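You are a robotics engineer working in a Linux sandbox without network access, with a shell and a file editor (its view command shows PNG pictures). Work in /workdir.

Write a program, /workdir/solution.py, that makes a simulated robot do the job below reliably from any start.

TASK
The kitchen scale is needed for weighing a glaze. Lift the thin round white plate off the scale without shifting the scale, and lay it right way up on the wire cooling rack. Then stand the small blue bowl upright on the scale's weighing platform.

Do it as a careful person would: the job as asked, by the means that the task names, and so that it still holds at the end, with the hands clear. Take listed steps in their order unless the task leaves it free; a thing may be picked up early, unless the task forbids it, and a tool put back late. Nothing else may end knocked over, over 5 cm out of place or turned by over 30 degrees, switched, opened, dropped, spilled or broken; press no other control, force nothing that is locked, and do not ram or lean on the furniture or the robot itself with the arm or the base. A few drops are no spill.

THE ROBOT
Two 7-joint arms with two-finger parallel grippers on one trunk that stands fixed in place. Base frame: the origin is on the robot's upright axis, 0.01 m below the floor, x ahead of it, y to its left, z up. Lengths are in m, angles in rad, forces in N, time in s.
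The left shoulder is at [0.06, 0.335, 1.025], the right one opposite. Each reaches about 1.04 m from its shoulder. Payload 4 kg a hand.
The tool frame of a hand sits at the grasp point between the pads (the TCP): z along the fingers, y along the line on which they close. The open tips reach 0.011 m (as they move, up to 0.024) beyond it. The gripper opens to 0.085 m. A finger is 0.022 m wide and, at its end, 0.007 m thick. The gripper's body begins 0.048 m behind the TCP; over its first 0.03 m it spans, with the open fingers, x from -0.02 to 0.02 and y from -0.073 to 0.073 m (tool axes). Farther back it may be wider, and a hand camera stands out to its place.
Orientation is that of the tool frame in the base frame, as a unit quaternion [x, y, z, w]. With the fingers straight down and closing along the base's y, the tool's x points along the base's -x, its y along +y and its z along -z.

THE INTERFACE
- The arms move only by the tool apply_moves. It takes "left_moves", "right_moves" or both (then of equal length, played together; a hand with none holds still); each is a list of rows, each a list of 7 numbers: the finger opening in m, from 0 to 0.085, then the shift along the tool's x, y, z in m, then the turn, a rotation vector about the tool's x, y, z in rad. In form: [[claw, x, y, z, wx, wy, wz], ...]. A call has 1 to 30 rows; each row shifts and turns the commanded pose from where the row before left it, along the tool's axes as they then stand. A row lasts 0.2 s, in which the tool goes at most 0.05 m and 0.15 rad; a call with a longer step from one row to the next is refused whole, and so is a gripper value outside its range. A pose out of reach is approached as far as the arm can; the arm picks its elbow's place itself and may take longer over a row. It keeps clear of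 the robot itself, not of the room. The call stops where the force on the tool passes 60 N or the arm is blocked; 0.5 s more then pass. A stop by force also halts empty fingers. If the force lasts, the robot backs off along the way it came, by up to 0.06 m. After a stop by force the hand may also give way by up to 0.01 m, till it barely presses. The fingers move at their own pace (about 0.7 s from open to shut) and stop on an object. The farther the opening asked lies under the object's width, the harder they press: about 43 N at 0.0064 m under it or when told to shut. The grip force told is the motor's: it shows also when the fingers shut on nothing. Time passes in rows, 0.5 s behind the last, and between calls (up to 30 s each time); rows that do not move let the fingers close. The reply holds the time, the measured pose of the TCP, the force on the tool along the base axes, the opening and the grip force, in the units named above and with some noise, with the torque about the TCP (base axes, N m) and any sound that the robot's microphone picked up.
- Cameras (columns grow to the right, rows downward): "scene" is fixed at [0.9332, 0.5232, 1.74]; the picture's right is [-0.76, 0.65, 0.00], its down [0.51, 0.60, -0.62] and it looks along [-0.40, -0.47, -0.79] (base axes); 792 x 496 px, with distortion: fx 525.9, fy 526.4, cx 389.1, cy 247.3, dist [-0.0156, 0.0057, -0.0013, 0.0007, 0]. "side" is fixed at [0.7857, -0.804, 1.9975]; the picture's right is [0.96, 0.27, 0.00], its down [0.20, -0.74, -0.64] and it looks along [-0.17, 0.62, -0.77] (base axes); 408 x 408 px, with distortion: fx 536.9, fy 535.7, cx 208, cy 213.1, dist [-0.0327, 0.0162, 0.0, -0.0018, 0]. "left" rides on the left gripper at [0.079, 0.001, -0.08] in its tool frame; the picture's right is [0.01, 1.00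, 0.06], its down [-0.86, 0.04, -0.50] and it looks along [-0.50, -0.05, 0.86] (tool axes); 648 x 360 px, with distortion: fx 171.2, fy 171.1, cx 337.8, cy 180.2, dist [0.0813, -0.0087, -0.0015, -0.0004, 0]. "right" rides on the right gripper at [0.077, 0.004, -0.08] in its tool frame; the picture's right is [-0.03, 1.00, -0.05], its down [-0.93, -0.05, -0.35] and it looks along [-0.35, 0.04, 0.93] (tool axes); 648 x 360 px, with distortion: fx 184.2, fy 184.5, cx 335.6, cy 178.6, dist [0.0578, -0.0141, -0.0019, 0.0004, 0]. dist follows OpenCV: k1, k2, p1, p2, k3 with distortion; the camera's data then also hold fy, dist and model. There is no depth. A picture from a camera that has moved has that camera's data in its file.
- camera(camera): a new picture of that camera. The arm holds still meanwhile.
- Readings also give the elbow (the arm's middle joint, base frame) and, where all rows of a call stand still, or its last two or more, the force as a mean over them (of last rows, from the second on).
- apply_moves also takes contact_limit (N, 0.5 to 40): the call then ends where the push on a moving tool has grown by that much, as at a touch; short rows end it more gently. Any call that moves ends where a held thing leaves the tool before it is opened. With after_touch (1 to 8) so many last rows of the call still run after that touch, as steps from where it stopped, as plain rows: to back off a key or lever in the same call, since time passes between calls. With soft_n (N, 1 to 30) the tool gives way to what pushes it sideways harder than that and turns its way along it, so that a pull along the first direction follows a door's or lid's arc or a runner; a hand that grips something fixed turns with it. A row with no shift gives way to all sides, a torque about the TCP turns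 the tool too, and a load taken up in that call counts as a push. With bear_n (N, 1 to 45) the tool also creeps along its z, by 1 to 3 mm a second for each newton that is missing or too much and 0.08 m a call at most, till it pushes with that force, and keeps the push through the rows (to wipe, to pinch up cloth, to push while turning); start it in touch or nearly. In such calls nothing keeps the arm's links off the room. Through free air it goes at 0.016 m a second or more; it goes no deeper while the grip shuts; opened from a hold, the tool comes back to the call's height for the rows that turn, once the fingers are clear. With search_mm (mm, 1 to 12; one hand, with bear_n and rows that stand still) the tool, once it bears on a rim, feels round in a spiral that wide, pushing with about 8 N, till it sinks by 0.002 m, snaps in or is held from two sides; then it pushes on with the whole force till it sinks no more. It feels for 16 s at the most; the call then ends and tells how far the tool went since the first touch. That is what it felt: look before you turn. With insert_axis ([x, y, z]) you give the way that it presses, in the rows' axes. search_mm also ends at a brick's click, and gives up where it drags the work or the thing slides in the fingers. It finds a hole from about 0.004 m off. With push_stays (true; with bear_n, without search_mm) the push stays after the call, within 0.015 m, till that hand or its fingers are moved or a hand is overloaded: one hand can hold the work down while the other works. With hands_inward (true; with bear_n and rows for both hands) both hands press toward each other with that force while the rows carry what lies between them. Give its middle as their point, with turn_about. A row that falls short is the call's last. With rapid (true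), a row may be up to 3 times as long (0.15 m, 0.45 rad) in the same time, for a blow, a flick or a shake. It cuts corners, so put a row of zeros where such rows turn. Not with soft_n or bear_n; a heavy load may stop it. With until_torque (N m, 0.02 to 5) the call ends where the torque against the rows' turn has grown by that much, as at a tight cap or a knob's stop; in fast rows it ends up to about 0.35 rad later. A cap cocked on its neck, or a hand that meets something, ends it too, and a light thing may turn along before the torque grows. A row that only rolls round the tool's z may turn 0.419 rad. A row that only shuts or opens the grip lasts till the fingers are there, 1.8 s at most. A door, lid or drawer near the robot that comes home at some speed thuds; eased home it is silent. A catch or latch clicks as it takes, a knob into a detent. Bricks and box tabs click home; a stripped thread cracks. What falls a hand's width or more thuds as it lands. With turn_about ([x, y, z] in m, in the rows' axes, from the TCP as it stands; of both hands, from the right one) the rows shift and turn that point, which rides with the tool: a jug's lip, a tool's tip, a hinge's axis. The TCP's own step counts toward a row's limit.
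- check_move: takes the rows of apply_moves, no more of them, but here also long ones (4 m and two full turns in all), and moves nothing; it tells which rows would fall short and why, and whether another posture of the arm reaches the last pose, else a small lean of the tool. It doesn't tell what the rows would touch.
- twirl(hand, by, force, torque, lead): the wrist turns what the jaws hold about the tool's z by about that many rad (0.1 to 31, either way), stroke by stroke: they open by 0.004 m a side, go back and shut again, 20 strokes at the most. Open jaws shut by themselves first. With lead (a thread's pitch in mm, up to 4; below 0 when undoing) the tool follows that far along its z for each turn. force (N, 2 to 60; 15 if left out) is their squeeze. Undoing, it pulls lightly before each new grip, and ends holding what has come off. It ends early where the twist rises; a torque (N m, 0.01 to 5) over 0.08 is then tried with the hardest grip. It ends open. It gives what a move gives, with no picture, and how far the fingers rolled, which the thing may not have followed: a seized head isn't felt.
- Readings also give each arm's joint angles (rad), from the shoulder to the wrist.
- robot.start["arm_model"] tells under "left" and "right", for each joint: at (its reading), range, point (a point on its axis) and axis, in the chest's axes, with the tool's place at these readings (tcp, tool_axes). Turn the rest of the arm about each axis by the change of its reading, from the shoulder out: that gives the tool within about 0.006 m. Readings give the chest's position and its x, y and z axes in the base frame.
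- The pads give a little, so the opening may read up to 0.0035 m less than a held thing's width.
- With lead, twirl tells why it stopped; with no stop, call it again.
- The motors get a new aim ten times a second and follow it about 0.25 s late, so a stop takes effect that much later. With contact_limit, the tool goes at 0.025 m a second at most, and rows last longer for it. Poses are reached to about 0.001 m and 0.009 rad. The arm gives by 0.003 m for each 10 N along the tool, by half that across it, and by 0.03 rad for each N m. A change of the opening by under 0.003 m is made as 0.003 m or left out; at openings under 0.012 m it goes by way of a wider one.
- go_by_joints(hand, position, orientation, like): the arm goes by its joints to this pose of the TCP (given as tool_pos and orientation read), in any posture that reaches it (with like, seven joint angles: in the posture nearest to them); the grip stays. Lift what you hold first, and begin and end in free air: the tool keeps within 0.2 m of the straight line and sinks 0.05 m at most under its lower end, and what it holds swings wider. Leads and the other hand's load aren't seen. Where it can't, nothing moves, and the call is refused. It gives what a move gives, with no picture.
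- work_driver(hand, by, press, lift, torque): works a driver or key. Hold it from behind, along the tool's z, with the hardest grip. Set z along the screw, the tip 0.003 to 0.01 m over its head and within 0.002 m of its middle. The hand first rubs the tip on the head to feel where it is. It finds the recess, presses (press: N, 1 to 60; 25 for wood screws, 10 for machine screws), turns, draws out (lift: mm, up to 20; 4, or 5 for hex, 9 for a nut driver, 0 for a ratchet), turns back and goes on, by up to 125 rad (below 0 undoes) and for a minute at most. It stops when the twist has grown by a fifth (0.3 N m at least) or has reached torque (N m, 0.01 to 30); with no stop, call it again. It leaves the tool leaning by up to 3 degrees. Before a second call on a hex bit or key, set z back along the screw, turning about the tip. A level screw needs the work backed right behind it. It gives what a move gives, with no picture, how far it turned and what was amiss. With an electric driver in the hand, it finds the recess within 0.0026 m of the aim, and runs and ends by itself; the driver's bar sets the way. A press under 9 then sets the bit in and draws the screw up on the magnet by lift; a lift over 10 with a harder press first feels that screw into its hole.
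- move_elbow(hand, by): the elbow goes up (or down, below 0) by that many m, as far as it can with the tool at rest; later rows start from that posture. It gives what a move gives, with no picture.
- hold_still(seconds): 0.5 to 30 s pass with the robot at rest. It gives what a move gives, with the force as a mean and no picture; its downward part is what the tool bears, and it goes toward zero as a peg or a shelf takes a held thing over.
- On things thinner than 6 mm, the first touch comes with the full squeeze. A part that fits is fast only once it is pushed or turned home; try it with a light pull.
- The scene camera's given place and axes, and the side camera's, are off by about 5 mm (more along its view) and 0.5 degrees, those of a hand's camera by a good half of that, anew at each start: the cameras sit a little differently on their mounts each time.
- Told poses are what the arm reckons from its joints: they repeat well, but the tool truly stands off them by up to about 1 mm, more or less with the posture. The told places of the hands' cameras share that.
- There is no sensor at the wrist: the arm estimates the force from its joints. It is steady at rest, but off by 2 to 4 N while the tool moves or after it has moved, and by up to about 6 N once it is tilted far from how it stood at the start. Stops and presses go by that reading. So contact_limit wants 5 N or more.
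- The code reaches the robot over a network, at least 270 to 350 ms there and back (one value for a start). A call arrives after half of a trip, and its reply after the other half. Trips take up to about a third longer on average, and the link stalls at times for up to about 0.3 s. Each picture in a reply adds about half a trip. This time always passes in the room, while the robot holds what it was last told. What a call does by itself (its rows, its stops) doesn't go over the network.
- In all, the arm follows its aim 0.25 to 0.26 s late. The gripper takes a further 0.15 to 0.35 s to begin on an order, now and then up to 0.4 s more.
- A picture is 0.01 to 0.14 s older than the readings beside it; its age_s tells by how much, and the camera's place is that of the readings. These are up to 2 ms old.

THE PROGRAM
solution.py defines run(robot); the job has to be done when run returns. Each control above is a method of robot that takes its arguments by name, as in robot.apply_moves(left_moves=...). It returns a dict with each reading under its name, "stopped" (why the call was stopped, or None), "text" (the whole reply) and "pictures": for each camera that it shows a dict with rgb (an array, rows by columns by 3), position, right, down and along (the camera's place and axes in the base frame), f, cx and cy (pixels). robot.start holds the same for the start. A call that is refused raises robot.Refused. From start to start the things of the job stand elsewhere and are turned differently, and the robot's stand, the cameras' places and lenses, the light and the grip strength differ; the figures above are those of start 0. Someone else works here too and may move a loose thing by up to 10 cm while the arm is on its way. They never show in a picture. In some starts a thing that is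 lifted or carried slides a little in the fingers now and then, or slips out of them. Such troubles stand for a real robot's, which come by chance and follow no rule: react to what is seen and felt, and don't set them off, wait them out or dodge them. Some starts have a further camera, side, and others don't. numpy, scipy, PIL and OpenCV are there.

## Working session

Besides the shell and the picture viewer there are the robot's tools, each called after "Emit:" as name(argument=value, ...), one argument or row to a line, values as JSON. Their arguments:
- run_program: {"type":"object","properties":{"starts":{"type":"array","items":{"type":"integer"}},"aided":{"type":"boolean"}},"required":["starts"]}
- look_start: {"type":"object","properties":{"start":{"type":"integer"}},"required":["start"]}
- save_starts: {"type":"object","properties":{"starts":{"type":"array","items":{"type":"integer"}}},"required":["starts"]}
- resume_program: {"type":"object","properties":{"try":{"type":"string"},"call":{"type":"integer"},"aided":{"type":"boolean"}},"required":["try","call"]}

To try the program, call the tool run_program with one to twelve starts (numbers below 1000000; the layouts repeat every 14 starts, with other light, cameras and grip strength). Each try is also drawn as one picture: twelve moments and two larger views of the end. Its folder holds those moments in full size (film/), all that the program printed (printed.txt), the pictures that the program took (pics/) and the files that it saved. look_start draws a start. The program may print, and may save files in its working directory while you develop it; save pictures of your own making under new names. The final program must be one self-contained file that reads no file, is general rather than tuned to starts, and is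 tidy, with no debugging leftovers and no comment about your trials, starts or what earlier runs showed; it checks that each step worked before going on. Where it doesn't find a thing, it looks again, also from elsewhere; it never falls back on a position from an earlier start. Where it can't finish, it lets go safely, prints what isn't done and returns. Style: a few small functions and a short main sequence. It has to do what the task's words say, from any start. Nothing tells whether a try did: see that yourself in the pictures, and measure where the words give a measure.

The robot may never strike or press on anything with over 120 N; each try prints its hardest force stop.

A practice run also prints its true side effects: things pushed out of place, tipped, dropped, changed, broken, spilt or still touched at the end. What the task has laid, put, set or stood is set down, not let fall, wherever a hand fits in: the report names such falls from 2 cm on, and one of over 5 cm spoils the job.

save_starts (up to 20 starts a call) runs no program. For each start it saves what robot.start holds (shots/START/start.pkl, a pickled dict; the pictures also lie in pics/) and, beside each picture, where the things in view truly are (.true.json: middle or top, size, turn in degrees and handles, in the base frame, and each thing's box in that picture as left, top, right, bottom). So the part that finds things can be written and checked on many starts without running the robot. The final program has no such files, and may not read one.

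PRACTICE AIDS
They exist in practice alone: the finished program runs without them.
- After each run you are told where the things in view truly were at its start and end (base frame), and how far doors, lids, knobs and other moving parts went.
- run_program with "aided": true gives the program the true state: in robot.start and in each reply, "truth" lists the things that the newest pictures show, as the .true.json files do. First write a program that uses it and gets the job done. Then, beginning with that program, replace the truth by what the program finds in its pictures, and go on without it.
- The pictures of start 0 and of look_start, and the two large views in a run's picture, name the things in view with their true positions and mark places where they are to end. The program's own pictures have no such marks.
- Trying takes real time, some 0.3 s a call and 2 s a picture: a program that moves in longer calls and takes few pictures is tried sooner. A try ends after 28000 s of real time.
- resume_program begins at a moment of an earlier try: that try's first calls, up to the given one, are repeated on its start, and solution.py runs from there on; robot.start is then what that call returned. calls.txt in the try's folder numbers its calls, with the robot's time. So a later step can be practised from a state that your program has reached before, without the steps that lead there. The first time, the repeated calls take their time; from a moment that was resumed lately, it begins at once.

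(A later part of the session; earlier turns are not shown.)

Emit:
run_program(
  starts=[51,55,56,57,58,59,60,61],
  aided=true,
)

```text
start 51: the program ran to its end; ended at 290 s after 178 calls; force stops 0; side effects: none; picture: runs/014_start51/film.png
truly, at the start (base frame, m): side plate middle [0.649, -0.132, 0.932], turned 166.0 degrees; cooling rack top [0.585, -0.357, 0.922], turned 173.0 degrees; small bowl middle [0.679, 0.297, 0.941], turned -115.0 degrees; kitchen scale pan top [0.649, -0.132, 0.922], turned 166.0 degrees; cooling rack middle [0.585, -0.357, 0.913], turned 173.0 degrees; kitchen scale tare button middle [0.622, -0.017, 0.923], slid to -0.0 (shut 0.0, open 0.002); kitchen scale middle [0.654, -0.114, 0.913], turned 166.0 degrees; whisk middle [0.793, 0.16, 0.931], turned -119.0 degrees
truly, at the end (base frame, m): side plate middle [0.591, -0.358, 0.932], turned 134.0 degrees; cooling rack top [0.585, -0.357, 0.922], turned 173.0 degrees; small bowl middle [0.651, -0.132, 0.959], turned -156.0 degrees; kitchen scale pan top [0.649, -0.132, 0.922], turned 166.0 degrees; cooling rack middle [0.585, -0.357, 0.913], turned 173.0 degrees; kitchen scale tare button middle [0.622, -0.017, 0.923], slid to -0.0 (shut 0.0, open 0.002); kitchen scale middle [0.654, -0.114, 0.913], turned 166.0 degrees; measuring jug middle [0.885, 0.042, 0.977], turned -60.0 degrees; whisk middle [0.793, 0.16, 0.931], turned -119.0 degrees
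truly, parts that move: kitchen scale tare button slides from 0 (shut) to 2 (open) mm: -0 at the start, -0 to -0 on the way, -0 at the end
Done: the plate lies on the rack and the bowl stands on the scale.

start 55: the program ran to its end; ended at 304 s after 178 calls; force stops 0; side effects: none; picture: runs/014_start55/film.png
truly, at the start (base frame, m): side plate middle [0.699, -0.008, 0.931], turned -171.0 degrees; cooling rack top [0.693, -0.325, 0.922], turned -156.0 degrees; small bowl middle [0.556, 0.316, 0.94], turned 39.0 degrees; kitchen scale pan top [0.699, -0.008, 0.921], turned -171.0 degrees; kitchen scale tare button middle [0.629, 0.086, 0.922], slid to -0.0 (shut 0.0, open 0.002)
truly, at the end (base frame, m): side plate middle [0.696, -0.318, 0.932], turned -156.0 degrees; cooling rack top [0.693, -0.326, 0.922], turned -156.0 degrees; small bowl middle [0.7, -0.007, 0.958], turned 17.0 degrees; kitchen scale pan top [0.699, -0.008, 0.921], turned -171.0 degrees; kitchen scale tare button middle [0.629, 0.086, 0.922], slid to -0.0 (shut 0.0, open 0.002); cooling rack middle [0.693, -0.326, 0.913], turned -156.0 degrees; kitchen scale middle [0.696, 0.009, 0.912], turned -171.0 degrees; whisk middle [0.778, 0.279, 0.93], turned -128.0 degrees; measuring jug middle [0.915, 0.225, 0.976], turned -41.0 degrees
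truly, parts that move: kitchen scale tare button slides from 0 (shut) to 2 (open) mm: -0 at the start, -0 to 2 on the way, -0 at the end
Done: the plate lies on the rack and the bowl stands on the scale.

start 56: the program ran to its end; ended at 301 s after 177 calls; force stops 0; side effects: none; picture: runs/014_start56/film.png
truly, at the start (base frame, m): side plate middle [0.653, 0.036, 0.938], turned 166.0 degrees; cooling rack top [0.664, -0.246, 0.928], turned -178.0 degrees; small bowl middle [0.606, 0.316, 0.946], turned -50.0 degrees; kitchen scale pan top [0.653, 0.036, 0.928], turned 166.0 degrees; kitchen scale tare button middle [0.626, 0.15, 0.929], slid to -0.0 (shut 0.0, open 0.002); kitchen scale middle [0.658, 0.053, 0.919], turned 166.0 degrees; cooling rack middle [0.664, -0.246, 0.919], turned -178.0 degrees
truly, at the end (base frame, m): side plate middle [0.668, -0.247, 0.938], turned 142.0 degrees; cooling rack top [0.664, -0.246, 0.928], turned -178.0 degrees; small bowl middle [0.655, 0.036, 0.964], turned -72.0 degrees; kitchen scale pan top [0.653, 0.036, 0.928], turned 166.0 degrees; kitchen scale tare button middle [0.626, 0.15, 0.929], slid to -0.0 (shut 0.0, open 0.002); cooling rack middle [0.664, -0.246, 0.919], turned -178.0 degrees; kitchen scale middle [0.658, 0.053, 0.919], turned 166.0 degrees
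truly, parts that move: kitchen scale tare button slides from 0 (shut) to 2 (open) mm: -0 at the start, -0 to -0 on the way, -0 at the end
Done: the plate lies on the rack and the bowl stands on the scale.

start 57: the program ran to its end; ended at 231 s after 145 calls; force stops 0; side effects: none; picture: runs/014_start57/film.png
truly, at the start (base frame, m): side plate middle [0.726, 0.025, 0.919], turned -169.0 degrees; cooling rack top [0.675, -0.315, 0.909], turned -40.0 degrees; small bowl middle [0.61, 0.307, 0.928], turned 170.0 degrees; kitchen scale pan top [0.726, 0.025, 0.909], turned -169.0 degrees; kitchen scale tare button middle [0.652, 0.116, 0.91], slid to -0.0 (shut 0.0, open 0.002); cooling rack middle [0.675, -0.315, 0.9], turned -40.0 degrees; kitchen scale middle [0.723, 0.043, 0.9], turned -169.0 degrees
truly, at the end (base frame, m): side plate middle [0.664, -0.256, 0.919], turned 168.0 degrees; cooling rack top [0.675, -0.316, 0.909], turned -40.0 degrees; small bowl middle [0.726, 0.024, 0.946], turned 140.0 degrees; kitchen scale pan top [0.726, 0.025, 0.909], turned -169.0 degrees; kitchen scale tare button middle [0.652, 0.116, 0.91], slid to -0.0 (shut 0.0, open 0.002); cooling rack middle [0.675, -0.316, 0.9], turned -40.0 degrees; kitchen scale middle [0.723, 0.043, 0.9], turned -169.0 degrees; whisk middle [0.864, 0.29, 0.918], turned -140.0 degrees
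truly, parts that move: kitchen scale tare button slides from 0 (shut) to 2 (open) mm: -0 at the start, -0 to -0 on the way, -0 at the end
Done: the plate lies on the rack and the bowl stands on the scale.

start 58: the program ran to its end; ended at 291 s after 172 calls; force stops 0; side effects: none; picture: runs/014_start58/film.png
truly, at the start (base frame, m): side plate middle [0.68, 0.015, 0.93], turned -175.0 degrees; cooling rack top [0.739, -0.25, 0.921], turned -163.0 degrees; small bowl middle [0.636, 0.375, 0.939], turned 102.0 degrees; kitchen scale pan top [0.68, 0.015, 0.92], turned -175.0 degrees; kitchen scale tare button middle [0.615, 0.113, 0.921], slid to -0.0 (shut 0.0, open 0.002); kitchen scale middle [0.678, 0.033, 0.911], turned -175.0 degrees; whisk middle [0.761, 0.301, 0.929], turned -124.0 degrees
truly, at the end (base frame, m): side plate middle [0.747, -0.251, 0.931], turned 153.0 degrees; cooling rack top [0.739, -0.25, 0.921], turned -163.0 degrees; small bowl middle [0.681, 0.017, 0.957], turned 77.0 degrees; kitchen scale pan top [0.68, 0.015, 0.92], turned -175.0 degrees; kitchen scale tare button middle [0.615, 0.113, 0.921], slid to -0.0 (shut 0.0, open 0.002); cooling rack middle [0.739, -0.25, 0.912], turned -163.0 degrees; kitchen scale middle [0.678, 0.033, 0.911], turned -175.0 degrees; whisk middle [0.761, 0.301, 0.929], turned -124.0 degrees; measuring jug middle [0.904, 0.264, 0.975], turned -87.0 degrees
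truly, parts that move: kitchen scale tare button slides from 0 (shut) to 2 (open) mm: -0 at the start, -0 to -0 on the way, -0 at the end
Done: the plate lies on the rack and the bowl stands on the scale.

start 59: the program ran to its end; ended at 303 s after 179 calls; force stops 0; side effects: none; picture: runs/014_start59/film.png
truly, at the start (base frame, m): side plate middle [0.763, 0.055, 0.938], turned 171.0 degrees; cooling rack top [0.755, -0.289, 0.928], turned 154.0 degrees; small bowl middle [0.583, 0.303, 0.946], turned 169.0 degrees; kitchen scale pan top [0.763, 0.055, 0.928], turned 171.0 degrees; kitchen scale tare button middle [0.725, 0.166, 0.929], slid to -0.0 (shut 0.0, open 0.002); cooling rack middle [0.755, -0.29, 0.919], turned 154.0 degrees; kitchen scale middle [0.766, 0.072, 0.919], turned 171.0 degrees
truly, at the end (base frame, m): side plate middle [0.743, -0.279, 0.938], turned -175.0 degrees; cooling rack top [0.755, -0.29, 0.928], turned 154.0 degrees; small bowl middle [0.764, 0.052, 0.964], turned 143.0 degrees; kitchen scale pan top [0.763, 0.054, 0.928], turned 171.0 degrees; kitchen scale tare button middle [0.725, 0.166, 0.929], slid to -0.0 (shut 0.0, open 0.002); cooling rack middle [0.755, -0.29, 0.919], turned 154.0 degrees; kitchen scale middle [0.766, 0.072, 0.919], turned 171.0 degrees
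truly, parts that move: kitchen scale tare button slides from 0 (shut) to 2 (open) mm: -0 at the start, -0 to -0 on the way, -0 at the end
Done: the plate lies on the rack and the bowl stands on the scale.

start 60: the program ran to its end; ended at 283 s after 174 calls; force stops 0; side effects: none; picture: runs/014_start60/film.png
truly, at the start (base frame, m): side plate middle [0.684, 0.082, 0.923], turned -170.0 degrees; cooling rack top [0.732, -0.216, 0.914], turned -2.0 degrees; small bowl middle [0.531, 0.475, 0.932], turned 16.0 degrees; kitchen scale pan top [0.684, 0.082, 0.913], turned -170.0 degrees; kitchen scale tare button middle [0.611, 0.174, 0.914], slid to -0.0 (shut 0.0, open 0.002); kitchen scale middle [0.681, 0.1, 0.904], turned -170.0 degrees
truly, at the end (base frame, m): side plate middle [0.727, -0.209, 0.923], turned -170.0 degrees; cooling rack top [0.733, -0.216, 0.913], turned -2.0 degrees; small bowl middle [0.686, 0.082, 0.95], turned -21.0 degrees; kitchen scale pan top [0.684, 0.082, 0.913], turned -170.0 degrees; kitchen scale tare button middle [0.611, 0.174, 0.914], slid to -0.0 (shut 0.0, open 0.002); cooling rack middle [0.733, -0.216, 0.904], turned -2.0 degrees; kitchen scale middle [0.681, 0.1, 0.904], turned -170.0 degrees; whisk middle [0.756, 0.419, 0.922], turned -68.0 degrees
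truly, parts that move: kitchen scale tare button slides from 0 (shut) to 2 (open) mm: -0 at the start, -0 to -0 on the way, -0 at the end
Done: the plate lies on the rack and the bowl stands on the scale.

start 61: the program ran to its end; ended at 290 s after 172 calls; force stops 0; side effects: none; picture: runs/014_start61/film.png
truly, at the start (base frame, m): side plate middle [0.649, -0.013, 0.933], turned -177.0 degrees; cooling rack top [0.635, -0.333, 0.923], turned -15.0 degrees; small bowl middle [0.511, 0.435, 0.941], turned -129.0 degrees; kitchen scale pan top [0.649, -0.013, 0.923], turned -177.0 degrees; kitchen scale tare button middle [0.588, 0.088, 0.924], slid to -0.0 (shut 0.0, open 0.002); kitchen scale middle [0.648, 0.005, 0.914], turned -177.0 degrees; cooling rack middle [0.635, -0.333, 0.914], turned -15.0 degrees
truly, at the end (base frame, m): side plate middle [0.635, -0.329, 0.933], turned 149.0 degrees; cooling rack top [0.635, -0.333, 0.923], turned -15.0 degrees; small bowl middle [0.651, -0.014, 0.959], turned -167.0 degrees; kitchen scale pan top [0.649, -0.013, 0.923], turned -177.0 degrees; kitchen scale tare button middle [0.588, 0.088, 0.924], slid to -0.0 (shut 0.0, open 0.002); cooling rack middle [0.635, -0.333, 0.914], turned -15.0 degrees; kitchen scale middle [0.648, 0.005, 0.914], turned -177.0 degrees; whisk middle [0.748, 0.268, 0.931], turned -143.0 degrees; measuring jug middle [0.89, 0.222, 0.977], turned -148.0 degrees
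truly, parts that move: kitchen scale tare button slides from 0 (shut) to 2 (open) mm: -0 at the start, -0 to -0 on the way, -0 at the end
Done: the plate lies on the rack and the bowl stands on the scale.
```

```bash
cd /workdir && cat mk.sh && cat dev/p1_vision.py
```

```text
#!/bin/bash
# mk.sh final | spy [noside] [extra file]
cd /workdir
if [ "$1" = final ]; then cat dev/p1_vision.py dev/p2_motion.py > solution.py
else cat dev/p1_vision.py dev/p2_motion.py dev/spy.py dev/spy2.py $3 > solution.py; [ "$2" = noside ] && echo "NO_SIDE=True" >> solution.py || echo "NO_SIDE=False" >> solution.py; fi
python3 -c "import ast;ast.parse(open('solution.py').read())"
"""Move the white plate from the kitchen scale to the cooling rack, then stand the blue bowl on the scale.

The right hand handles the plate and the left hand the bowl; both pinch the rim.
Things are found by fitting their top outlines to the pictures of all cameras.
"""
from dataclasses import dataclass, replace
from itertools import product

import cv2
import numpy as np
from scipy.fft import irfft2, rfft2
from scipy.optimize import least_squares
from scipy.spatial.transform import Rotation as Rot

UP = np.array([0.0, 0.0, 1.0])
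SIDES = {"left": 1, "right": -1}
NOMINAL_COUNTER = 0.9  # where the search for heights begins
OUT_OF_SIGHT = 1e4  # added to the pixel of a point beside or behind a camera

# The top-down map on which things are searched for, and the part of it within reach.
CELL = 0.003
GRID = np.stack(np.meshgrid(0.22 + CELL * np.arange(320), CELL * np.arange(-270, 270), indexing="ij"), -1)
IN_REACH = (abs(GRID[..., 0] - 0.66) < 0.32) & (abs(GRID[..., 1]) < 0.68)


class Trouble(Exception):
    """A step of the job could not be done."""


def at_height(xy, z):
    return np.concatenate([xy, np.full(np.shape(xy)[:-1] + (1,), z)], -1)


def ahead(heading):
    return np.array([np.cos(heading), np.sin(heading), 0.0])


def ramp(value, low, high):
    return np.float32(np.clip((value - low) / (high - low), 0, 1))


def blur(image, width):
    return cv2.GaussianBlur(np.float32(image), (0, 0), width)


def sample(image, pixels):
    return cv2.remap(image, pixels.astype(np.float32), None, cv2.INTER_LINEAR)


# ---------------------------------------------------------------- things

@dataclass(frozen=True)
class Kind:
    """The look and nominal size of a thing whose top outline is a rounded rectangle or a circle."""
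    name: str
    look: str
    half: tuple
    radius: float
    height: float
    min_score: float
    leans: tuple = ()

    @property
    def is_round(self):
        return self.radius == max(self.half)

    def distance(self, xy):
        """Signed distance from the outline, negative inside."""
        over = abs(xy) - np.subtract(self.half, self.radius)
        return np.linalg.norm(np.maximum(over, 0), axis=-1) + np.minimum(over.max(-1), 0) - self.radius

    def outline(self):
        angles = np.linspace(0, 2 * np.pi, 120, endpoint=False)
        rays = np.c_[np.cos(angles), np.sin(angles)]
        points = rays * min(self.half)
        for _ in range(8):
            points -= rays * self.distance(points)[:, None]
        return at_height(points, 0.0)


PLATE = Kind("plate", "pale", (0.1, 0.1), 0.1, 0.02, 0.7, (0.07, 0.18))
BOWL = Kind("bowl", "blue", (0.064, 0.064), 0.064, 0.073, 0.65, (0.15, 0.5))
SCALE = Kind("scale", "pale", (0.085, 0.11), 0.016, 0.018, 0.58)
RACK = Kind("rack", "wiry", (0.2, 0.13), 0.02, 0.018, 0.4)


@dataclass
class Thing:
    """A thing as seen: the centre of its top outline, its turn, relative size and lean."""
    kind: Kind
    centre: np.ndarray
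    yaw: float = 0.0
    size: float = 1.0
    lean: tuple = (0.0, 0.0)
    score: float = 0.0
    measured: bool = False

    @property
    def tilt(self):
        return Rot.from_rotvec([*self.lean, 0])

    @property
    def radius(self):
        return self.kind.radius * self.size

    @property
    def foot(self):
        return self.place(-self.kind.height * UP)

    def place(self, local):
        return self.centre + (self.tilt * Rot.from_rotvec(self.yaw * UP)).apply(np.multiply(local, self.size))

    def moved(self, pivot, shift, turn):
        normal = (turn * self.tilt).apply(UP)
        return replace(self, centre=pivot + shift + turn.apply(self.centre - pivot), lean=(-normal[1], normal[0]))

    def distance(self, points):
        """Signed level distance of points from the outline."""
        c, s = np.cos(self.yaw), np.sin(self.yaw)
        return self.size * self.kind.distance((points[..., :2] - self.centre[:2]) @ [[c, -s], [s, c]] / self.size)


# ---------------------------------------------------------------- seeing

def robot_spheres(readings):
    """Centres and radii of spheres that cover both arms and hands."""
    for side, sign in SIDES.items():
        tcp, turn = np.array(readings[side + "_tool_pos"]), Rot.from_quat(readings[side + "_orientation"])
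        pad, elbow = readings[side + "_grip_width"] / 2, readings[side + "_elbow"]
        wrist, palm = tcp + turn.apply([[0, 0, -0.31], [0, 0, -0.09]])
        links = [([0.06, 0.335 * sign, 1.025], elbow, 0.06), (elbow, wrist, 0.055), (wrist, palm, 0.046)]
        for mirror in ([1, 1, 1], [1, -1, 1]):
            finger = np.array([[0, 0.055, -0.075], [0, pad + 0.015, -0.035], [0, pad + 0.004, 0.012]])
            knuckle, joint, tip = tcp + turn.apply(finger * mirror)
            links += [(knuckle, joint, 0.02), (palm, joint, 0.022), (joint, tip, 0.014)]
        for start, end, radius in links:
            for centre in np.linspace(start, end, 10):
                yield centre, radius


class Mount:
    """How far a camera sits off its told place and axes (shift and turn), and how unsure that is."""

    def __init__(self, on_hand):
        self.offset = np.zeros(6)
        self.spread = np.array([0.005, 0.005, 0.009, 0.009, 0.009, 0.009]) * (0.55 if on_hand else 1)


class View:
    """One picture with its camera, the part that the robot does not hide, and what each pixel looks like."""

    def __init__(self, picture, mount, readings):
        self.mount, self.position = mount, np.array(picture["position"])
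        self.axes = np.array([picture["right"], picture["down"], picture["along"]])
        self.focal = np.array([picture["f"], picture.get("fy", picture["f"])])
        self.middle = np.array([picture["cx"], picture["cy"]])
        self.dist = np.array(picture.get("dist", np.zeros(5)), float)
        self.rgb = blur(picture["rgb"], 0.6) + 12
        self.free = self.unhidden(readings)
        red, green, blue = np.log(self.rgb).transpose(2, 0, 1)
        self.tones = np.dstack([(green + blue) / 2, 2 * (blue - red)])
        self.looks = self.classify(blue, blue - red)

    def project(self, points, offset=None):
        offset = self.mount.offset if offset is None else offset
        local = (points - self.position) @ self.axes.T
        local = local + offset[:3] + local @ np.cross(offset[3:], np.eye(3))
        depth = np.maximum(local[..., 2], 0.45 * np.hypot(local[..., 0], local[..., 1]) + 1e-9)
        x, y = local[..., 0] / depth, local[..., 1] / depth
        k1, k2, p1, p2, k3 = self.dist
        r2 = x * x + y * y
        gain = 1 + r2 * (k1 + r2 * (k2 + r2 * k3))
        bent = [x * gain + 2 * p1 * x * y + p2 * (r2 + 2 * x * x), y * gain + 2 * p2 * x * y + p1 * (r2 + 2 * y * y)]
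        return np.stack(bent, -1) * self.focal + self.middle + OUT_OF_SIGHT * (depth > local[..., 2])[..., None]

    def unhidden(self, readings):
        rows, cols = self.rgb.shape[:2]
        pixels = np.stack(np.meshgrid(np.arange(2.0, cols, 4), np.arange(2.0, rows, 4)), -1)
        flat = cv2.undistortPoints(((pixels - self.middle) / self.focal).reshape(-1, 1, 2), np.eye(3), self.dist)
        rays = at_height(flat.reshape(pixels.shape), 1.0) @ self.axes
        rays /= np.linalg.norm(rays, axis=-1, keepdims=True)
        free = np.ones(rays.shape[:2], np.float32)
        for centre, radius in robot_spheres(readings):
            way = centre - self.position
            free[rays @ way > np.sqrt(max(way @ way - radius ** 2, 0))] = 0
        return cv2.resize(free, (cols, rows))

    def free_of(self, covers):
        """The part of the picture that neither the robot nor these things hide."""
        free = self.free.copy()
        for thing in covers:
            rim = thing.kind.outline()
            pixels = self.project(thing.place(np.vstack([1.06 * rim, 0.6 * rim - thing.kind.height * UP])))
            pixels = pixels[pixels.max(1) < OUT_OF_SIGHT / 2]
            if len(pixels):
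                cv2.fillConvexPoly(free, cv2.convexHull(pixels.astype(np.int32)), 0)
        return free

    def classify(self, brightness, blueness):
        """How pale, blue and wiry each pixel is, from 0 to 1, against the wooden counter."""
        fine = np.linalg.norm(self.tones - blur(self.tones, 1.5), axis=-1)
        fine = np.log(blur(fine, 1.2) + 0.004)
        pixels = self.project(at_height(GRID[95:240:3, 70:470:3], NOMINAL_COUNTER))
        values = np.dstack([brightness, blueness, fine])
        counter = sample(values, pixels)[sample(self.free, pixels) > 0.99]
        wood = np.percentile(counter if len(counter) > 100 else values.reshape(-1, 3), 25, axis=0)
        return {"pale": ramp(brightness - wood[0], 0.2, 0.45) * ramp(blueness - wood[1], 0.08, 0.22),
                "blue": ramp(blueness, -0.05, 0.15) * ramp(blueness - wood[1], 0.4, 0.6),
                "wiry": ramp(fine - wood[2], 0.5, 1.1)}

    def maps(self, look, height, free):
        """Top-down maps at a height: what is seen, what has this look, and two for the direction of edges."""
        pixels = self.project(at_height(GRID, height))
        seen = cv2.erode(np.float32(sample(free, pixels) > 0.99), np.ones((3, 3)))
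        tones = sample(self.tones, pixels)
        gx, gy = cv2.Sobel(tones, -1, 0, 1) / 8, cv2.Sobel(tones, -1, 1, 0) / 8
        xx, yy, xy = (blur(a[..., 0] + a[..., 1], 0.7) for a in (gx * gx, gy * gy, gx * gy))
        total = xx + yy + 0.03 ** 2
        return seen * np.stack([seen, sample(self.looks[look], pixels), (xx - yy) / total, 2 * xy / total])

    def detail(self, height, free):
        """Top-down maps at a height: what is seen sharply, and its fine pattern at an even contrast."""
        pixels = self.project(at_height(GRID, height))
        pixels_per_cell = abs(np.linalg.det(np.stack(np.gradient(pixels, axis=(0, 1)), -1)))
        seen, tone = (sample(free, pixels) > 0.99) & (pixels_per_cell > 0.4), sample(self.tones[..., 0], pixels)
        pattern = seen * (tone - blur(tone * seen, 4) / (blur(seen, 4) + 1e-3))
        return seen, pattern / np.sqrt(blur(pattern ** 2, 3) + 0.03 ** 2)


def templates(kind, yaw, size):
    """Spectra of an outline's inside, its surroundings, the line itself, and the line's direction."""
    xy = (np.indices((171, 171)).transpose(1, 2, 0) - 85) * CELL
    distance = Thing(kind, np.zeros(3), yaw, size).distance(xy)
    nx, ny = np.gradient(distance, CELL)
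    inside, around = distance < 0, (distance > 0) & (distance < 0.03)
    line = np.exp(-0.5 * (distance / 0.002) ** 2)
    inside, around, line = (a / a.sum() for a in (inside * (1 + 3 * (distance > -0.03)), around, line))
    stack = np.zeros((5,) + GRID.shape[:2], np.float32)
    stack[:, :171, :171] = inside, around, line, line * (nx * nx - ny * ny), line * 2 * nx * ny
    return rfft2(np.roll(stack, -85, (1, 2)))


def mean_within(region, values, seen, least):
    """From spectra: for each place, the mean over the seen part of a region, counted as at least this share."""
    return irfft2(values * region) / np.maximum(irfft2(seen * region), least)


def best_place(kind, scores, height, yaw, size):
    cell = np.unravel_index((IN_REACH * scores).argmax(), scores.shape)
    return Thing(kind, at_height(GRID[cell], height), yaw, size, score=float(IN_REACH[cell] * scores[cell]))


def search_outline(views, kind, heights, sizes, yaws, covers):
    """The pose on the map at which all views together show the thing's outline and colour best."""
    found = []
    for height in heights:
        maps = [rfft2(view.maps(kind.look, height, view.free_of(covers))) for view in views]
        for size, yaw in product(sizes, yaws):
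            (inside, _, line, line_a, line_b), total, weight = templates(kind, yaw, size), 0, 0.3
            for view, (seen, look, edge_a, edge_b) in zip(views, maps):
                match = irfft2(edge_a * line_a + edge_b * line_b) * (0.2 + 0.8 * mean_within(inside, look, seen, 0.1))
                slack = 3 + 2 * int(view.mount.spread[0] / 0.0024)
                total += 0.7 * cv2.dilate(match, np.ones((slack, slack))) + 0.3 * match
                weight += np.maximum(irfft2(seen * line), 0)
            found.append(best_place(kind, total / weight, height, yaw, size))
    return max(found, key=lambda thing: thing.score)


def search_rack(views, height, covers):
    """The pose on the map whose outline best encloses two crossing sets of evenly spaced wires."""
    def wires(spacing, heading):
        phase = np.float32(GRID @ ahead(heading)[:2] * 2 * np.pi / spacing)
        cos, sin = np.cos(phase), np.sin(phase)
        return np.array([2 * np.hypot(blur(detail * cos, 5), blur(detail * sin, 5)) for detail in details])

    seen, details = zip(*(view.detail(height, view.free_of(covers)) for view in views))
    seen, found = np.float32(np.any([blur(part, 4) > 0.8 for part in seen], 0)), []
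    for yaw in np.radians(np.arange(-90, 90, 5)):
        mesh = seen * ramp((wires(0.0125, yaw) + 0.6 * wires(0.0325, yaw + np.pi / 2)).max(0), 0.5, 0.85)
        inside, around = mean_within(templates(RACK, yaw, 1.0)[:2], rfft2(mesh), rfft2(seen), 0.5)
        found.append(best_place(RACK, inside - around, height, yaw, 1.0))
    return max(found, key=lambda thing: thing.score)


def edge_points(view, free, pixels, reach):
    """The picture's edges near an outline that may be off by reach pixels: indices, places and normals."""
    normals = (np.roll(pixels, 1, 0) - np.roll(pixels, -1, 0))[:, ::-1] * [1, -1]
    normals /= np.linalg.norm(normals, axis=1, keepdims=True) + 1e-9
    steps = np.arange(-64, 65) / 4
    lines = pixels[:, None] + steps[:, None] * normals[:, None]
    colours = cv2.GaussianBlur(sample(view.rgb, lines), (9, 1), 2)
    strength = np.linalg.norm(np.gradient(colours, 0.25, axis=1) / (colours.mean(1, keepdims=True) + 1), axis=-1)
    clear = cv2.erode(sample(free, lines), np.ones((1, 13))) > 0.99
    shifts = np.array(list(product(range(-reach, reach + 1), repeat=2)))
    offsets = shifts @ normals.T
    each = np.arange(len(pixels))
    votes = (clear * strength / (strength + 0.08))[each, np.rint(offsets * 4).astype(int) + 64].sum(1)
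    nearness = np.exp(-0.5 * ((steps - offsets[votes.argmax()][:, None]) / 1.5) ** 2)
    peaks = strength * nearness * clear * (strength >= cv2.dilate(strength, np.ones((1, 5))))
    good = peaks.max(1) > 0.03
    return each[good], lines[each, peaks.argmax(1)][good], normals[good]


def refine(views, thing, covers=(), calibrate=False):
    """Fit the outline and the cameras' mounts to the edges in all views; its score is the share that fits."""
    mounts = list(dict.fromkeys(view.mount for view in views))
    prior = np.r_[thing.centre, thing.yaw, thing.lean, thing.size, np.ravel([mount.offset for mount in mounts])]
    freedom = [0.05, 0.05, 0.05, 0.001, 0.1, 0.1] if thing.kind.is_round else [0.05, 0.05, 1e-4, 0.2, 1e-4, 1e-4]
    spread = np.r_[freedom, 1e-4 if thing.measured else 0.03, np.ravel([mount.spread for mount in mounts])]
    shape, frees = thing.kind.outline(), [view.free_of(covers) for view in views]

    def unpack(x):
        x = prior + x * spread
        fitted = replace(thing, centre=x[:3], yaw=x[3], lean=tuple(x[4:6]), size=x[6])
        return fitted, dict(zip(mounts, x[7:].reshape(-1, 6)))

    def outlines(x, scale=1.0):
        fitted, offsets = unpack(x)
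        points = fitted.place(scale * shape)
        return [view.project(points, offsets[view.mount]) for view in views]

    def gaps(x):
        return np.concatenate([((pixels[index] - places) * normals).sum(1)
                               for pixels, (index, places, normals) in zip(outlines(x), edges)])

    def misfit(x):
        gap = gaps(x)
        return np.r_[0.7 * np.sign(gap) * np.sqrt(np.log1p((gap / 0.8) ** 2)), x]

    def along(images, x, scale=1.0):
        return np.concatenate([sample(image, pixels[None])[0] for image, pixels in zip(images, outlines(x, scale))])

    x = np.zeros(len(prior))
    for reach in (8, 6, 4, 2, 0):
        edges = [edge_points(view, free, pixels, reach) for view, free, pixels in zip(views, frees, outlines(x))]
        x = least_squares(misfit, x, method="lm", ftol=1e-3).x
    fitted, offsets = unpack(x)
    on_edge = (abs(gaps(x)) < 1).sum() / max((along(frees, x) > 0.99).sum(), 80)
    inside = along([view.looks[thing.kind.look] for view in views], x, 0.88)[along(frees, x, 0.88) > 0.99]
    fitted.score = on_edge * min(1.0, 1.5 * inside.sum() / max(len(inside), 1))
    if calibrate and fitted.score > 0.75:
        fitted.measured = True
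        for mount in mounts:
            mount.offset, mount.spread = offsets[mount], np.array([0.001, 0.001, 0.0015, 0.002, 0.002, 0.002])
    return fitted
```

```bash
cd /workdir && sed -n 1,420p dev/p2_motion.py
```

```text
# ---------------------------------------------------------------- the robot in the kitchen

class Hand:
    """One arm with its gripper and the kind of thing that it carries."""

    def __init__(self, kitchen, side):
        self.kitchen, self.side, self.sign = kitchen, side, SIDES[side]
        self.shoulder = np.array([0.06, 0.335 * self.sign, 1.025])
        self.claw, self.load = 0.085, None

    @property
    def position(self):
        return np.array(self.kitchen.readings[self.side + "_tool_pos"])

    @property
    def turn(self):
        return Rot.from_quat(self.kitchen.readings[self.side + "_orientation"])

    @property
    def heading(self):
        across = self.turn.apply([self.sign, 0, 0])
        return np.arctan2(across[0], -across[1])

    @property
    def holding(self):
        return self.claw == 0 and 0.0015 < self.kitchen.readings[self.side + "_grip_width"] < 0.02

    def bearing(self, point):
        return np.arctan2(point[1] - self.shoulder[1], point[0] - self.shoulder[0])

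    def axes(self, heading, dip):
        """The tool's turn with the fingers dip degrees below level, one over the other, the camera inward."""
        along = np.cos(np.radians(dip)) * ahead(heading) - np.sin(np.radians(dip)) * UP
        across = self.sign * np.cross(ahead(heading), UP)
        return Rot.from_matrix(np.c_[across, np.cross(along, across), along])

    def play(self, rows, **options):
        """Run rows of shifts and turns, and keep the elbow well over the counter; tells whether all rows ran."""
        robot, rows = self.kitchen.robot, [[float(self.claw), *map(float, row)] for row in rows]
        reply = self.kitchen.readings = robot.apply_moves(**{self.side + "_moves": rows}, **options)
        if reply[self.side + "_elbow"][2] < self.kitchen.counter + 0.2:
            self.kitchen.readings = robot.move_elbow(hand=self.side, by=0.15)
        return not reply["stopped"]

    def grip(self, claw):
        self.claw = claw
        self.play(np.zeros((2, 6)))

    def move(self, position, turn=None, step=0.04, **options):
        """Go straight to a pose; tells whether nothing stopped the move."""
        start, start_turn = self.position, self.turn
        shift = position - start
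        spin = np.zeros(3) if turn is None else (start_turn.inv() * turn).as_rotvec()
        count = 1 + int(max(np.linalg.norm(shift) / step, np.linalg.norm(spin) / (0.02 + 2.5 * step)))
        rows = [np.r_[(start_turn * Rot.from_rotvec(spin * i / count)).inv().apply(shift), spin] / count
                for i in range(count)]
        free = all(self.play(rows[i:i + 30], **options) for i in range(0, count, 30))
        if self.load:
            things = self.kitchen.things
            things[self.load] = things[self.load].moved(start, self.position - start, self.turn * start_turn.inv())
        return free

    def travel(self, position, turn, posture=None):
        """Take the empty hand to a pose, high over everything unless the pose is close by."""
        if np.linalg.norm(position - self.position) > 0.06 or (turn.inv() * self.turn).magnitude() > 0.4:
            height = self.kitchen.counter + 0.2
            if self.position[2] < height - 0.01:
                self.move(at_height(self.position[:2], height))
            above = at_height(position[:2], max(position[2], height))
            if not (posture and self.swing(above, turn, posture)):
                self.move(above, turn)
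        if not self.move(position, turn, step=0.025):
            raise Trouble(f"the {self.side} hand met something on its way")

    def swing(self, position, turn, posture):
        """Go to a pose by the joints, ending near this posture; tells whether there was a way."""
        try:
            self.kitchen.readings = self.kitchen.robot.go_by_joints(
                hand=self.side, position=position.tolist(), orientation=turn.as_quat().tolist(), like=posture)
        except self.kitchen.robot.Refused:
            return False
        return True

    def watch(self, point, distance, dip, roll=0, swing=0):
        """Aim the hand's camera at a point; the angles are in degrees, swing brings the hand outward."""
        turn = self.axes(self.bearing(point) - self.sign * np.radians(swing), dip)
        turn = turn * Rot.from_rotvec(self.sign * np.radians(roll) * UP)
        self.claw = 0.085
        self.travel(point - turn.apply([0.078 - 0.17 * distance, 0, distance - 0.08]), turn)


class Kitchen:
    """The robot with its cameras, and where it last saw each thing."""

    def __init__(self, robot):
        self.robot, self.readings = robot, robot.start
        self.mounts = {camera: Mount(camera in SIDES) for camera in robot.start["pictures"]}
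        self.left, self.right = Hand(self, "left"), Hand(self, "right")
        self.things, self.views, self.counter = {}, [], NOMINAL_COUNTER

    def look(self, cameras):
        return [View(self.robot.camera(camera=camera)["pictures"][camera], self.mounts[camera], self.readings)
                for camera in cameras]

    def guesses(self, kind, covers):
        """Poses to start a fit from: the last one, the best one on the map, and that one leaning each way."""
        top, known = self.counter + kind.height, self.things.get(kind)
        if known:
            yield known
        heights = top + np.arange(-0.024, 0.07, 0.012) if kind.is_round else [top]
        yaws = [0] if kind.is_round else (known.yaw if known else 0) + np.radians(np.arange(-90, 90, 5))
        rough = search_outline(self.views, kind, heights, [known.size] if known else [0.96, 1, 1.04], yaws, covers)
        rough.measured = bool(known and known.measured)
        yield rough
        for lean, heading in product(kind.leans, np.radians(np.arange(0, 360, 45))):
            yield replace(rough, lean=tuple(lean * ahead(heading)[:2]), centre=rough.centre + 0.55 * lean * kind.height * UP)

    def spot(self, kind):
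        """The first convincing fit of a thing in the newest views, or else the best one."""
        covers = [] if kind.is_round else [thing for thing in self.things.values() if thing.kind not in (kind, RACK)]
        if kind is RACK:
            return search_rack(self.views, self.counter + RACK.height, covers)
        fits = []
        for guess in self.guesses(kind, covers):
            fits.append(refine(self.views, guess, covers))
            if fits[-1].score > kind.min_score + 0.15:
                break
        return max(fits, key=lambda fit: fit.score)

    def find(self, scout, *kinds):
        """Find things in new pictures of all cameras; if need be the empty scout hand looks from elsewhere."""
        home, claw = (scout.position, scout.turn), scout.claw
        self.views = self.look(self.mounts)
        for kind in kinds:
            lookouts = [None, (0.42, 50, 0, 0), (0.48, 45, -60, 30), (0.48, 45, 60, 15)]
            while (thing := self.spot(kind)).score < kind.min_score:
                if not lookouts:
                    raise Trouble(f"the {kind.name} is nowhere to be seen")
                if lookout := lookouts.pop(0):
                    in_front = at_height(scout.shoulder[:2] * [1, 0.6] + [0.6, 0], self.counter)
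                    scout.watch(self.things[kind].centre if kind in self.things else in_front, *lookout)
                self.views = self.look(self.mounts)
            self.things[kind] = thing
        if np.linalg.norm(scout.position - home[0]) > 0.01:
            scout.claw = claw
            scout.travel(*home)
        return [self.things[kind] for kind in kinds]

    def measure(self, hand, kind):
        """Look at a thing with the hand turned three ways, which fixes its size and how the cameras sit."""
        for _ in range(3):
            [thing], views = self.find(hand, kind), []
            for dip, roll, swing in ((60, 55, 10), (62, -110, 10), (42, 0, 0)):
                hand.watch(thing.centre, 0.21 + 0.8 * thing.radius, dip, roll, swing)
                views += self.look([hand.side])
            views += self.look(camera for camera in self.mounts if camera not in SIDES)
            thing = refine(views, thing, calibrate=True)
            if thing.measured:
                self.things[kind] = thing
                return thing
        raise Trouble(f"the {kind.name} could not be measured")

    def clearance(self, points):
        """How far these points stay from the counter, the scale, the rack and the bowl."""
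        gaps = [np.maximum(thing.distance(points) - 0.015 * (kind is BOWL), points[:, 2] - thing.centre[2])
                for kind, thing in self.things.items() if kind is not PLATE]
        return np.min(gaps + [points[:, 2] - self.counter])


def approach(kitchen, hand, kind, plan, posture=None):
    """Bring the open hand next to a thing and follow it if it is moved; returns the pinch to make."""
    for _ in range(5):
        planned = kitchen.things[kind]
        pinch = plan(kitchen, hand, planned)
        hand.claw = pinch.opening
        hand.travel(pinch.position + pinch.standoff, pinch.turn, posture)
        [seen] = kitchen.find(hand, kind)
        shift = seen.place(pinch.on_rim) - planned.place(pinch.on_rim)
        if np.linalg.norm(pinch.position + pinch.standoff + shift - hand.position) < 0.008:
            return replace(pinch, position=pinch.position + shift)
    raise Trouble(f"the {kind.name} can't be reached")


def lower(kitchen, hand, support, force):
    """Lower what the hand holds until it is felt to stand on a support of about this height."""
    for _ in range(3):
        gap = kitchen.things[hand.load].foot[2] - support
        touched = not hand.move(hand.position - (max(gap, 0) + 0.018) * UP, step=0.002, contact_limit=force)
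        if not hand.holding or touched and kitchen.things[hand.load].foot[2] < support + 0.01:
            return


@dataclass
class Pinch:
    """A pinch on a rim: the tool's pose, the opening, the way to where the hand waits, the place on the thing."""
    position: np.ndarray
    turn: Rot
    opening: float
    standoff: np.ndarray
    on_rim: np.ndarray
    firm: bool = True


# ---------------------------------------------------------------- the plate

FINGERTIP = 0.0235
PLATE_OPENING = 0.02
PLATE_POSTURE = [0.1, 0.7, -0.9, 1.7, 1.5, 1.3, 0.0]
# The underside of the right hand in tool axes: fingertip, finger, knuckle, camera and wrist.
UNDERSIDE = np.array([[x, y, z] for x in (-0.011, 0.011) for y, z in ((-0.017, FINGERTIP), (-0.03, -0.02), (-0.066, -0.068))]
                     + [[0.1, -0.025, -0.08], [0, -0.045, -0.14], [0, -0.045, -0.2]])
# Ways to pinch the plate: how far the fingers reach over the rim, their dip, and the tool's height over the rim.
DEEP, SHALLOW, WEDGED, STEEP = (0.028, 27, 0.003), (0.015, 27, 0.003), (0.019, 31, 0.008), (0.014, 42, 0.007)


def best_heading(kitchen, hand, centre, pose_at):
    """The heading whose pose keeps the hand clearest and suits the arm best, and the room that it leaves."""
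    options = []
    for offset in np.radians(np.arange(-44, 43, 2)):
        heading = hand.bearing(centre) - 0.5 + offset
        position, turn = pose_at(heading)
        if 0.32 < np.linalg.norm(position - turn.apply(0.31 * UP) - hand.shoulder) < 0.69:
            points = position + turn.apply(UNDERSIDE)
            room = kitchen.clearance(np.vstack([points, points - 0.035 * ahead(heading) + 0.003 * UP]))
            options.append((min(room, 0.01) - 0.002 * abs(offset), heading, room))
    if not options:
        raise Trouble("the plate or the rack is out of reach")
    return max(options)[1:]


def plan_plate_pinch(kitchen, hand, plate):
    """The deepest pinch on the plate's rim that leaves room for the lower finger."""
    def pose_at(heading):
        turn = plate.tilt * hand.axes(heading, dip)
        return plate.place(-PLATE.radius * ahead(heading)) + turn.apply([0, height, depth - FINGERTIP]), turn

    ways = [(DEEP, 0.005), (SHALLOW, 0.003), (WEDGED, -0.001), (STEEP, -0.001)]
    for way, margin in ways:
        depth, dip, height = way
        heading, room = best_heading(kitchen, hand, plate.centre, pose_at)
        if room > margin and (way is not SHALLOW or kitchen.things[SCALE].distance(plate.centre) < -0.05):
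            return Pinch(*pose_at(heading), PLATE_OPENING, 0.032 * UP - (depth + 0.015) * ahead(heading),
                         -PLATE.radius * ahead(heading), firm=way is not SHALLOW)
    raise Trouble("there is no room for a finger under the plate's rim")


def pick_up_plate(kitchen, hand):
    """Pinch the rim and lift; a plate that overhangs the scale too little is first set a bit farther out."""
    for _ in range(3):
        pinch = approach(kitchen, hand, PLATE, plan_plate_pinch, PLATE_POSTURE)
        outward = -kitchen.things[PLATE].tilt.apply(ahead(hand.heading))
        if not (hand.move(pinch.position + 0.035 * outward + 0.003 * UP, step=0.004, contact_limit=7)
                and hand.move(pinch.position, step=0.003, contact_limit=7)):
            return False
        hand.grip(0)
        if not hand.holding:
            return False
        hand.load = PLATE
        if pinch.firm:
            height = max(hand.position[2] + 0.015, kitchen.counter + SCALE.height + 0.047)
            return hand.move(at_height(hand.position[:2], height), hand.axes(hand.heading, 25.5), step=0.004)
        for shift in (0.004 * UP, 0.022 * outward, -0.004 * UP):
            hand.move(hand.position + shift, step=0.003)
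        hand.load = None
        hand.grip(PLATE_OPENING)
        hand.move(hand.position + 0.03 * outward, step=0.005)
        hand.move(hand.position + 0.03 * UP, step=0.01)
    return False


def carry_plate(kitchen, hand):
    """Carry the plate low over the middle of the rack; tells whether it is there and still held."""
    def pose_at(heading):
        swing = Rot.from_rotvec((heading - hand.heading) * UP)
        position = rack.centre + swing.apply(hand.position - plate.centre)
        return at_height(position[:2], rack.centre[2] + 0.047), hand.axes(heading, 25.5)

    plate, rack = kitchen.find(kitchen.left, PLATE, RACK)
    for _ in range(3):
        heading, _ = best_heading(kitchen, hand, rack.centre, pose_at)
        if not (hand.holding and hand.move(*pose_at(heading), step=0.012)):
            return False
        plate, rack = kitchen.find(kitchen.left, PLATE, RACK)
        if np.linalg.norm((plate.centre - rack.centre)[:2]) < 0.025:
            break
    return hand.holding


def release_plate(kitchen, hand):
    """Lay the plate down, far edge first, and slide the lower finger out from under its rim."""
    if hand.holding:
        hand.move(hand.position - 0.006 * UP, hand.axes(hand.heading, 33), step=0.003)
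        lower(kitchen, hand, kitchen.counter + RACK.height, 9)
        hand.move(hand.position + 0.008 * UP, step=0.003)
        hand.grip(PLATE_OPENING)
    hand.load = None
    hand.move(hand.position - 0.05 * ahead(hand.heading), step=0.004)
    hand.move(hand.position + 0.1 * UP)


def plate_is_on_rack(kitchen, hand):
    hand.watch(kitchen.things[PLATE].centre, 0.36, 60)
    plate, rack = kitchen.find(hand, PLATE, RACK)
    lies_flat = plate.tilt.magnitude() < 0.08 and abs(plate.foot[2] - rack.centre[2]) < 0.008
    return lies_flat and rack.distance(plate.centre) < -0.075


# ---------------------------------------------------------------- the bowl

PLATFORM = [0, 0.018, 0]  # the weighing platform's middle on the scale, whose display lies toward -y


def plan_bowl_pinch(kitchen, hand, bowl):
    """A pinch from above on the side of the rim that faces the shoulder."""
    heading = hand.bearing(bowl.centre)
    turn, on_rim = bowl.tilt * hand.axes(heading, 75), -(BOWL.radius - 0.001) * ahead(heading)
    return Pinch(bowl.place(on_rim) + turn.apply(0.003 * UP), turn, 0.036, turn.apply(-0.055 * UP), on_rim)


def pick_up_bowl(kitchen, hand):
    pinch = approach(kitchen, hand, BOWL, plan_bowl_pinch)
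    if not hand.move(pinch.position, step=0.005, contact_limit=7):
        return False
    hand.grip(0)
    if not hand.holding:
        return False
    hand.load = BOWL
    rise = kitchen.counter + SCALE.height + 0.018 - kitchen.things[BOWL].foot[2]
    return hand.move(hand.position + max(rise, 0.01) * UP, step=0.006)


def orient_scale(kitchen):
    """Tell the bare scale's ends apart by its dark display and button, so that PLATFORM is on the right side."""
    [scale] = kitchen.find(kitchen.right, SCALE)
    panel = np.array([[x, y, 0] for x in np.linspace(-0.065, 0.065, 44) for y in np.linspace(-0.096, -0.078, 7)])
    darker = 0
    for view in kitchen.views:
        pixels = view.project(np.stack([scale.place(panel), scale.place(-panel)]))
        this_end, other_end = sample(view.tones[..., 0], pixels)
        darker += sample(view.free_of([kitchen.things[BOWL]]), pixels).min(0) @ (other_end - this_end)
    scale.yaw += np.pi * (darker < 0)


def route(kitchen, bowl, scale):
    """Two points for the bowl's foot to pass: low round whatever lies on the counter, or else over it."""
    seen, busy = sum(view.maps("wiry", kitchen.counter + 0.028, cv2.erode(view.free_of([bowl, scale]), np.ones((13, 13))))
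                     for view in kitchen.views)[:2]
    busy = cv2.blur(busy, (9, 9)) / np.maximum(cv2.blur(seen, (9, 9)), 1)
    clutter = GRID[(busy > 0.65) & (bowl.distance(GRID) > 0.005) & (scale.distance(GRID) > 0.005)]
    straight = np.linspace(bowl.foot, at_height(scale.centre[:2], bowl.foot[2]), 4)
    sideways = np.cross(UP, straight[3] - straight[0]) / max(np.linalg.norm(straight[3] - straight[0]), 0.01)
    for aside in sorted(np.arange(-4, 5) * 0.02, key=abs):
        corners = straight + np.outer([0, aside, aside, 0], sideways)
        path = np.linspace(corners[:-1, :2], corners[1:, :2], 10).reshape(-1, 1, 2)
        if (np.linalg.norm(path - clutter, axis=-1) > 0.06).all():
            print('busy', aside)
            return corners[1:3]
    print('busy', 9)
    return straight[[0, 3]] + 0.03 * UP


def carry_bowl(kitchen, hand):
    """Carry the bowl, level, over the weighing platform."""
    def bring(foot):
        held = kitchen.things[BOWL]
        turn = Rot.from_rotvec((hand.bearing(foot) - hand.heading) * UP) * held.tilt.inv()
        return hand.holding and hand.move(foot + turn.apply(hand.position - held.foot), turn * hand.turn, step=0.015)

    bowl, scale = kitchen.find(kitchen.right, BOWL, SCALE)
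    if not all(map(bring, route(kitchen, bowl, scale))):
        return False
    for _ in range(4):
        if not bring(scale.place(PLATFORM) + 0.015 * UP):
            return False
        bowl, scale = kitchen.find(kitchen.right, BOWL, SCALE)
        if np.linalg.norm((bowl.foot - scale.place(PLATFORM))[:2]) < 0.007 and bowl.tilt.magnitude() < 0.1:
            break
    return hand.holding


def release_bowl(kitchen, hand):
    """Stand the bowl down and draw the fingers straight back off its rim."""
    if hand.holding:
        lower(kitchen, hand, kitchen.counter + SCALE.height, 6)
        hand.grip(0.03)
    hand.load = None
    hand.move(hand.position - hand.turn.apply(0.12 * UP), step=0.015)


def bowl_is_on_scale(kitchen, hand):
    hand.watch(kitchen.things[BOWL].centre, 0.36, 50, swing=15)
    bowl, scale = kitchen.find(hand, BOWL, SCALE)
    offset = bowl.foot - scale.place(PLATFORM)
    return bowl.tilt.magnitude() < 0.12 and abs(offset[2]) < 0.01 and np.linalg.norm(offset[:2]) < 0.025


# ---------------------------------------------------------------- the job

def transfer(kitchen, hand, pick_up, carry, release, is_done):
    """Pick a thing up, carry it over and set it down, anew from where it is if it slips or stands badly."""
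    for _ in range(6):
        try:
            if pick_up(kitchen, hand):
                carry(kitchen, hand)
        except (Trouble, kitchen.robot.Refused) as trouble:
            print(f"Breaking off this attempt: {trouble}.")
        release(kitchen, hand)
        if is_done(kitchen, hand):
            return
    raise Trouble("six attempts failed")


def move_plate(kitchen):
    kitchen.left.watch(at_height(np.array([0.65, 0.15]), kitchen.counter), 0.45, 55, swing=25)
    kitchen.counter = kitchen.measure(kitchen.right, PLATE).foot[2] - SCALE.height
    kitchen.find(kitchen.left, BOWL)
    kitchen.find(kitchen.right, SCALE, RACK)
    transfer(kitchen, kitchen.right, pick_up_plate, carry_plate, release_plate, plate_is_on_rack)
```

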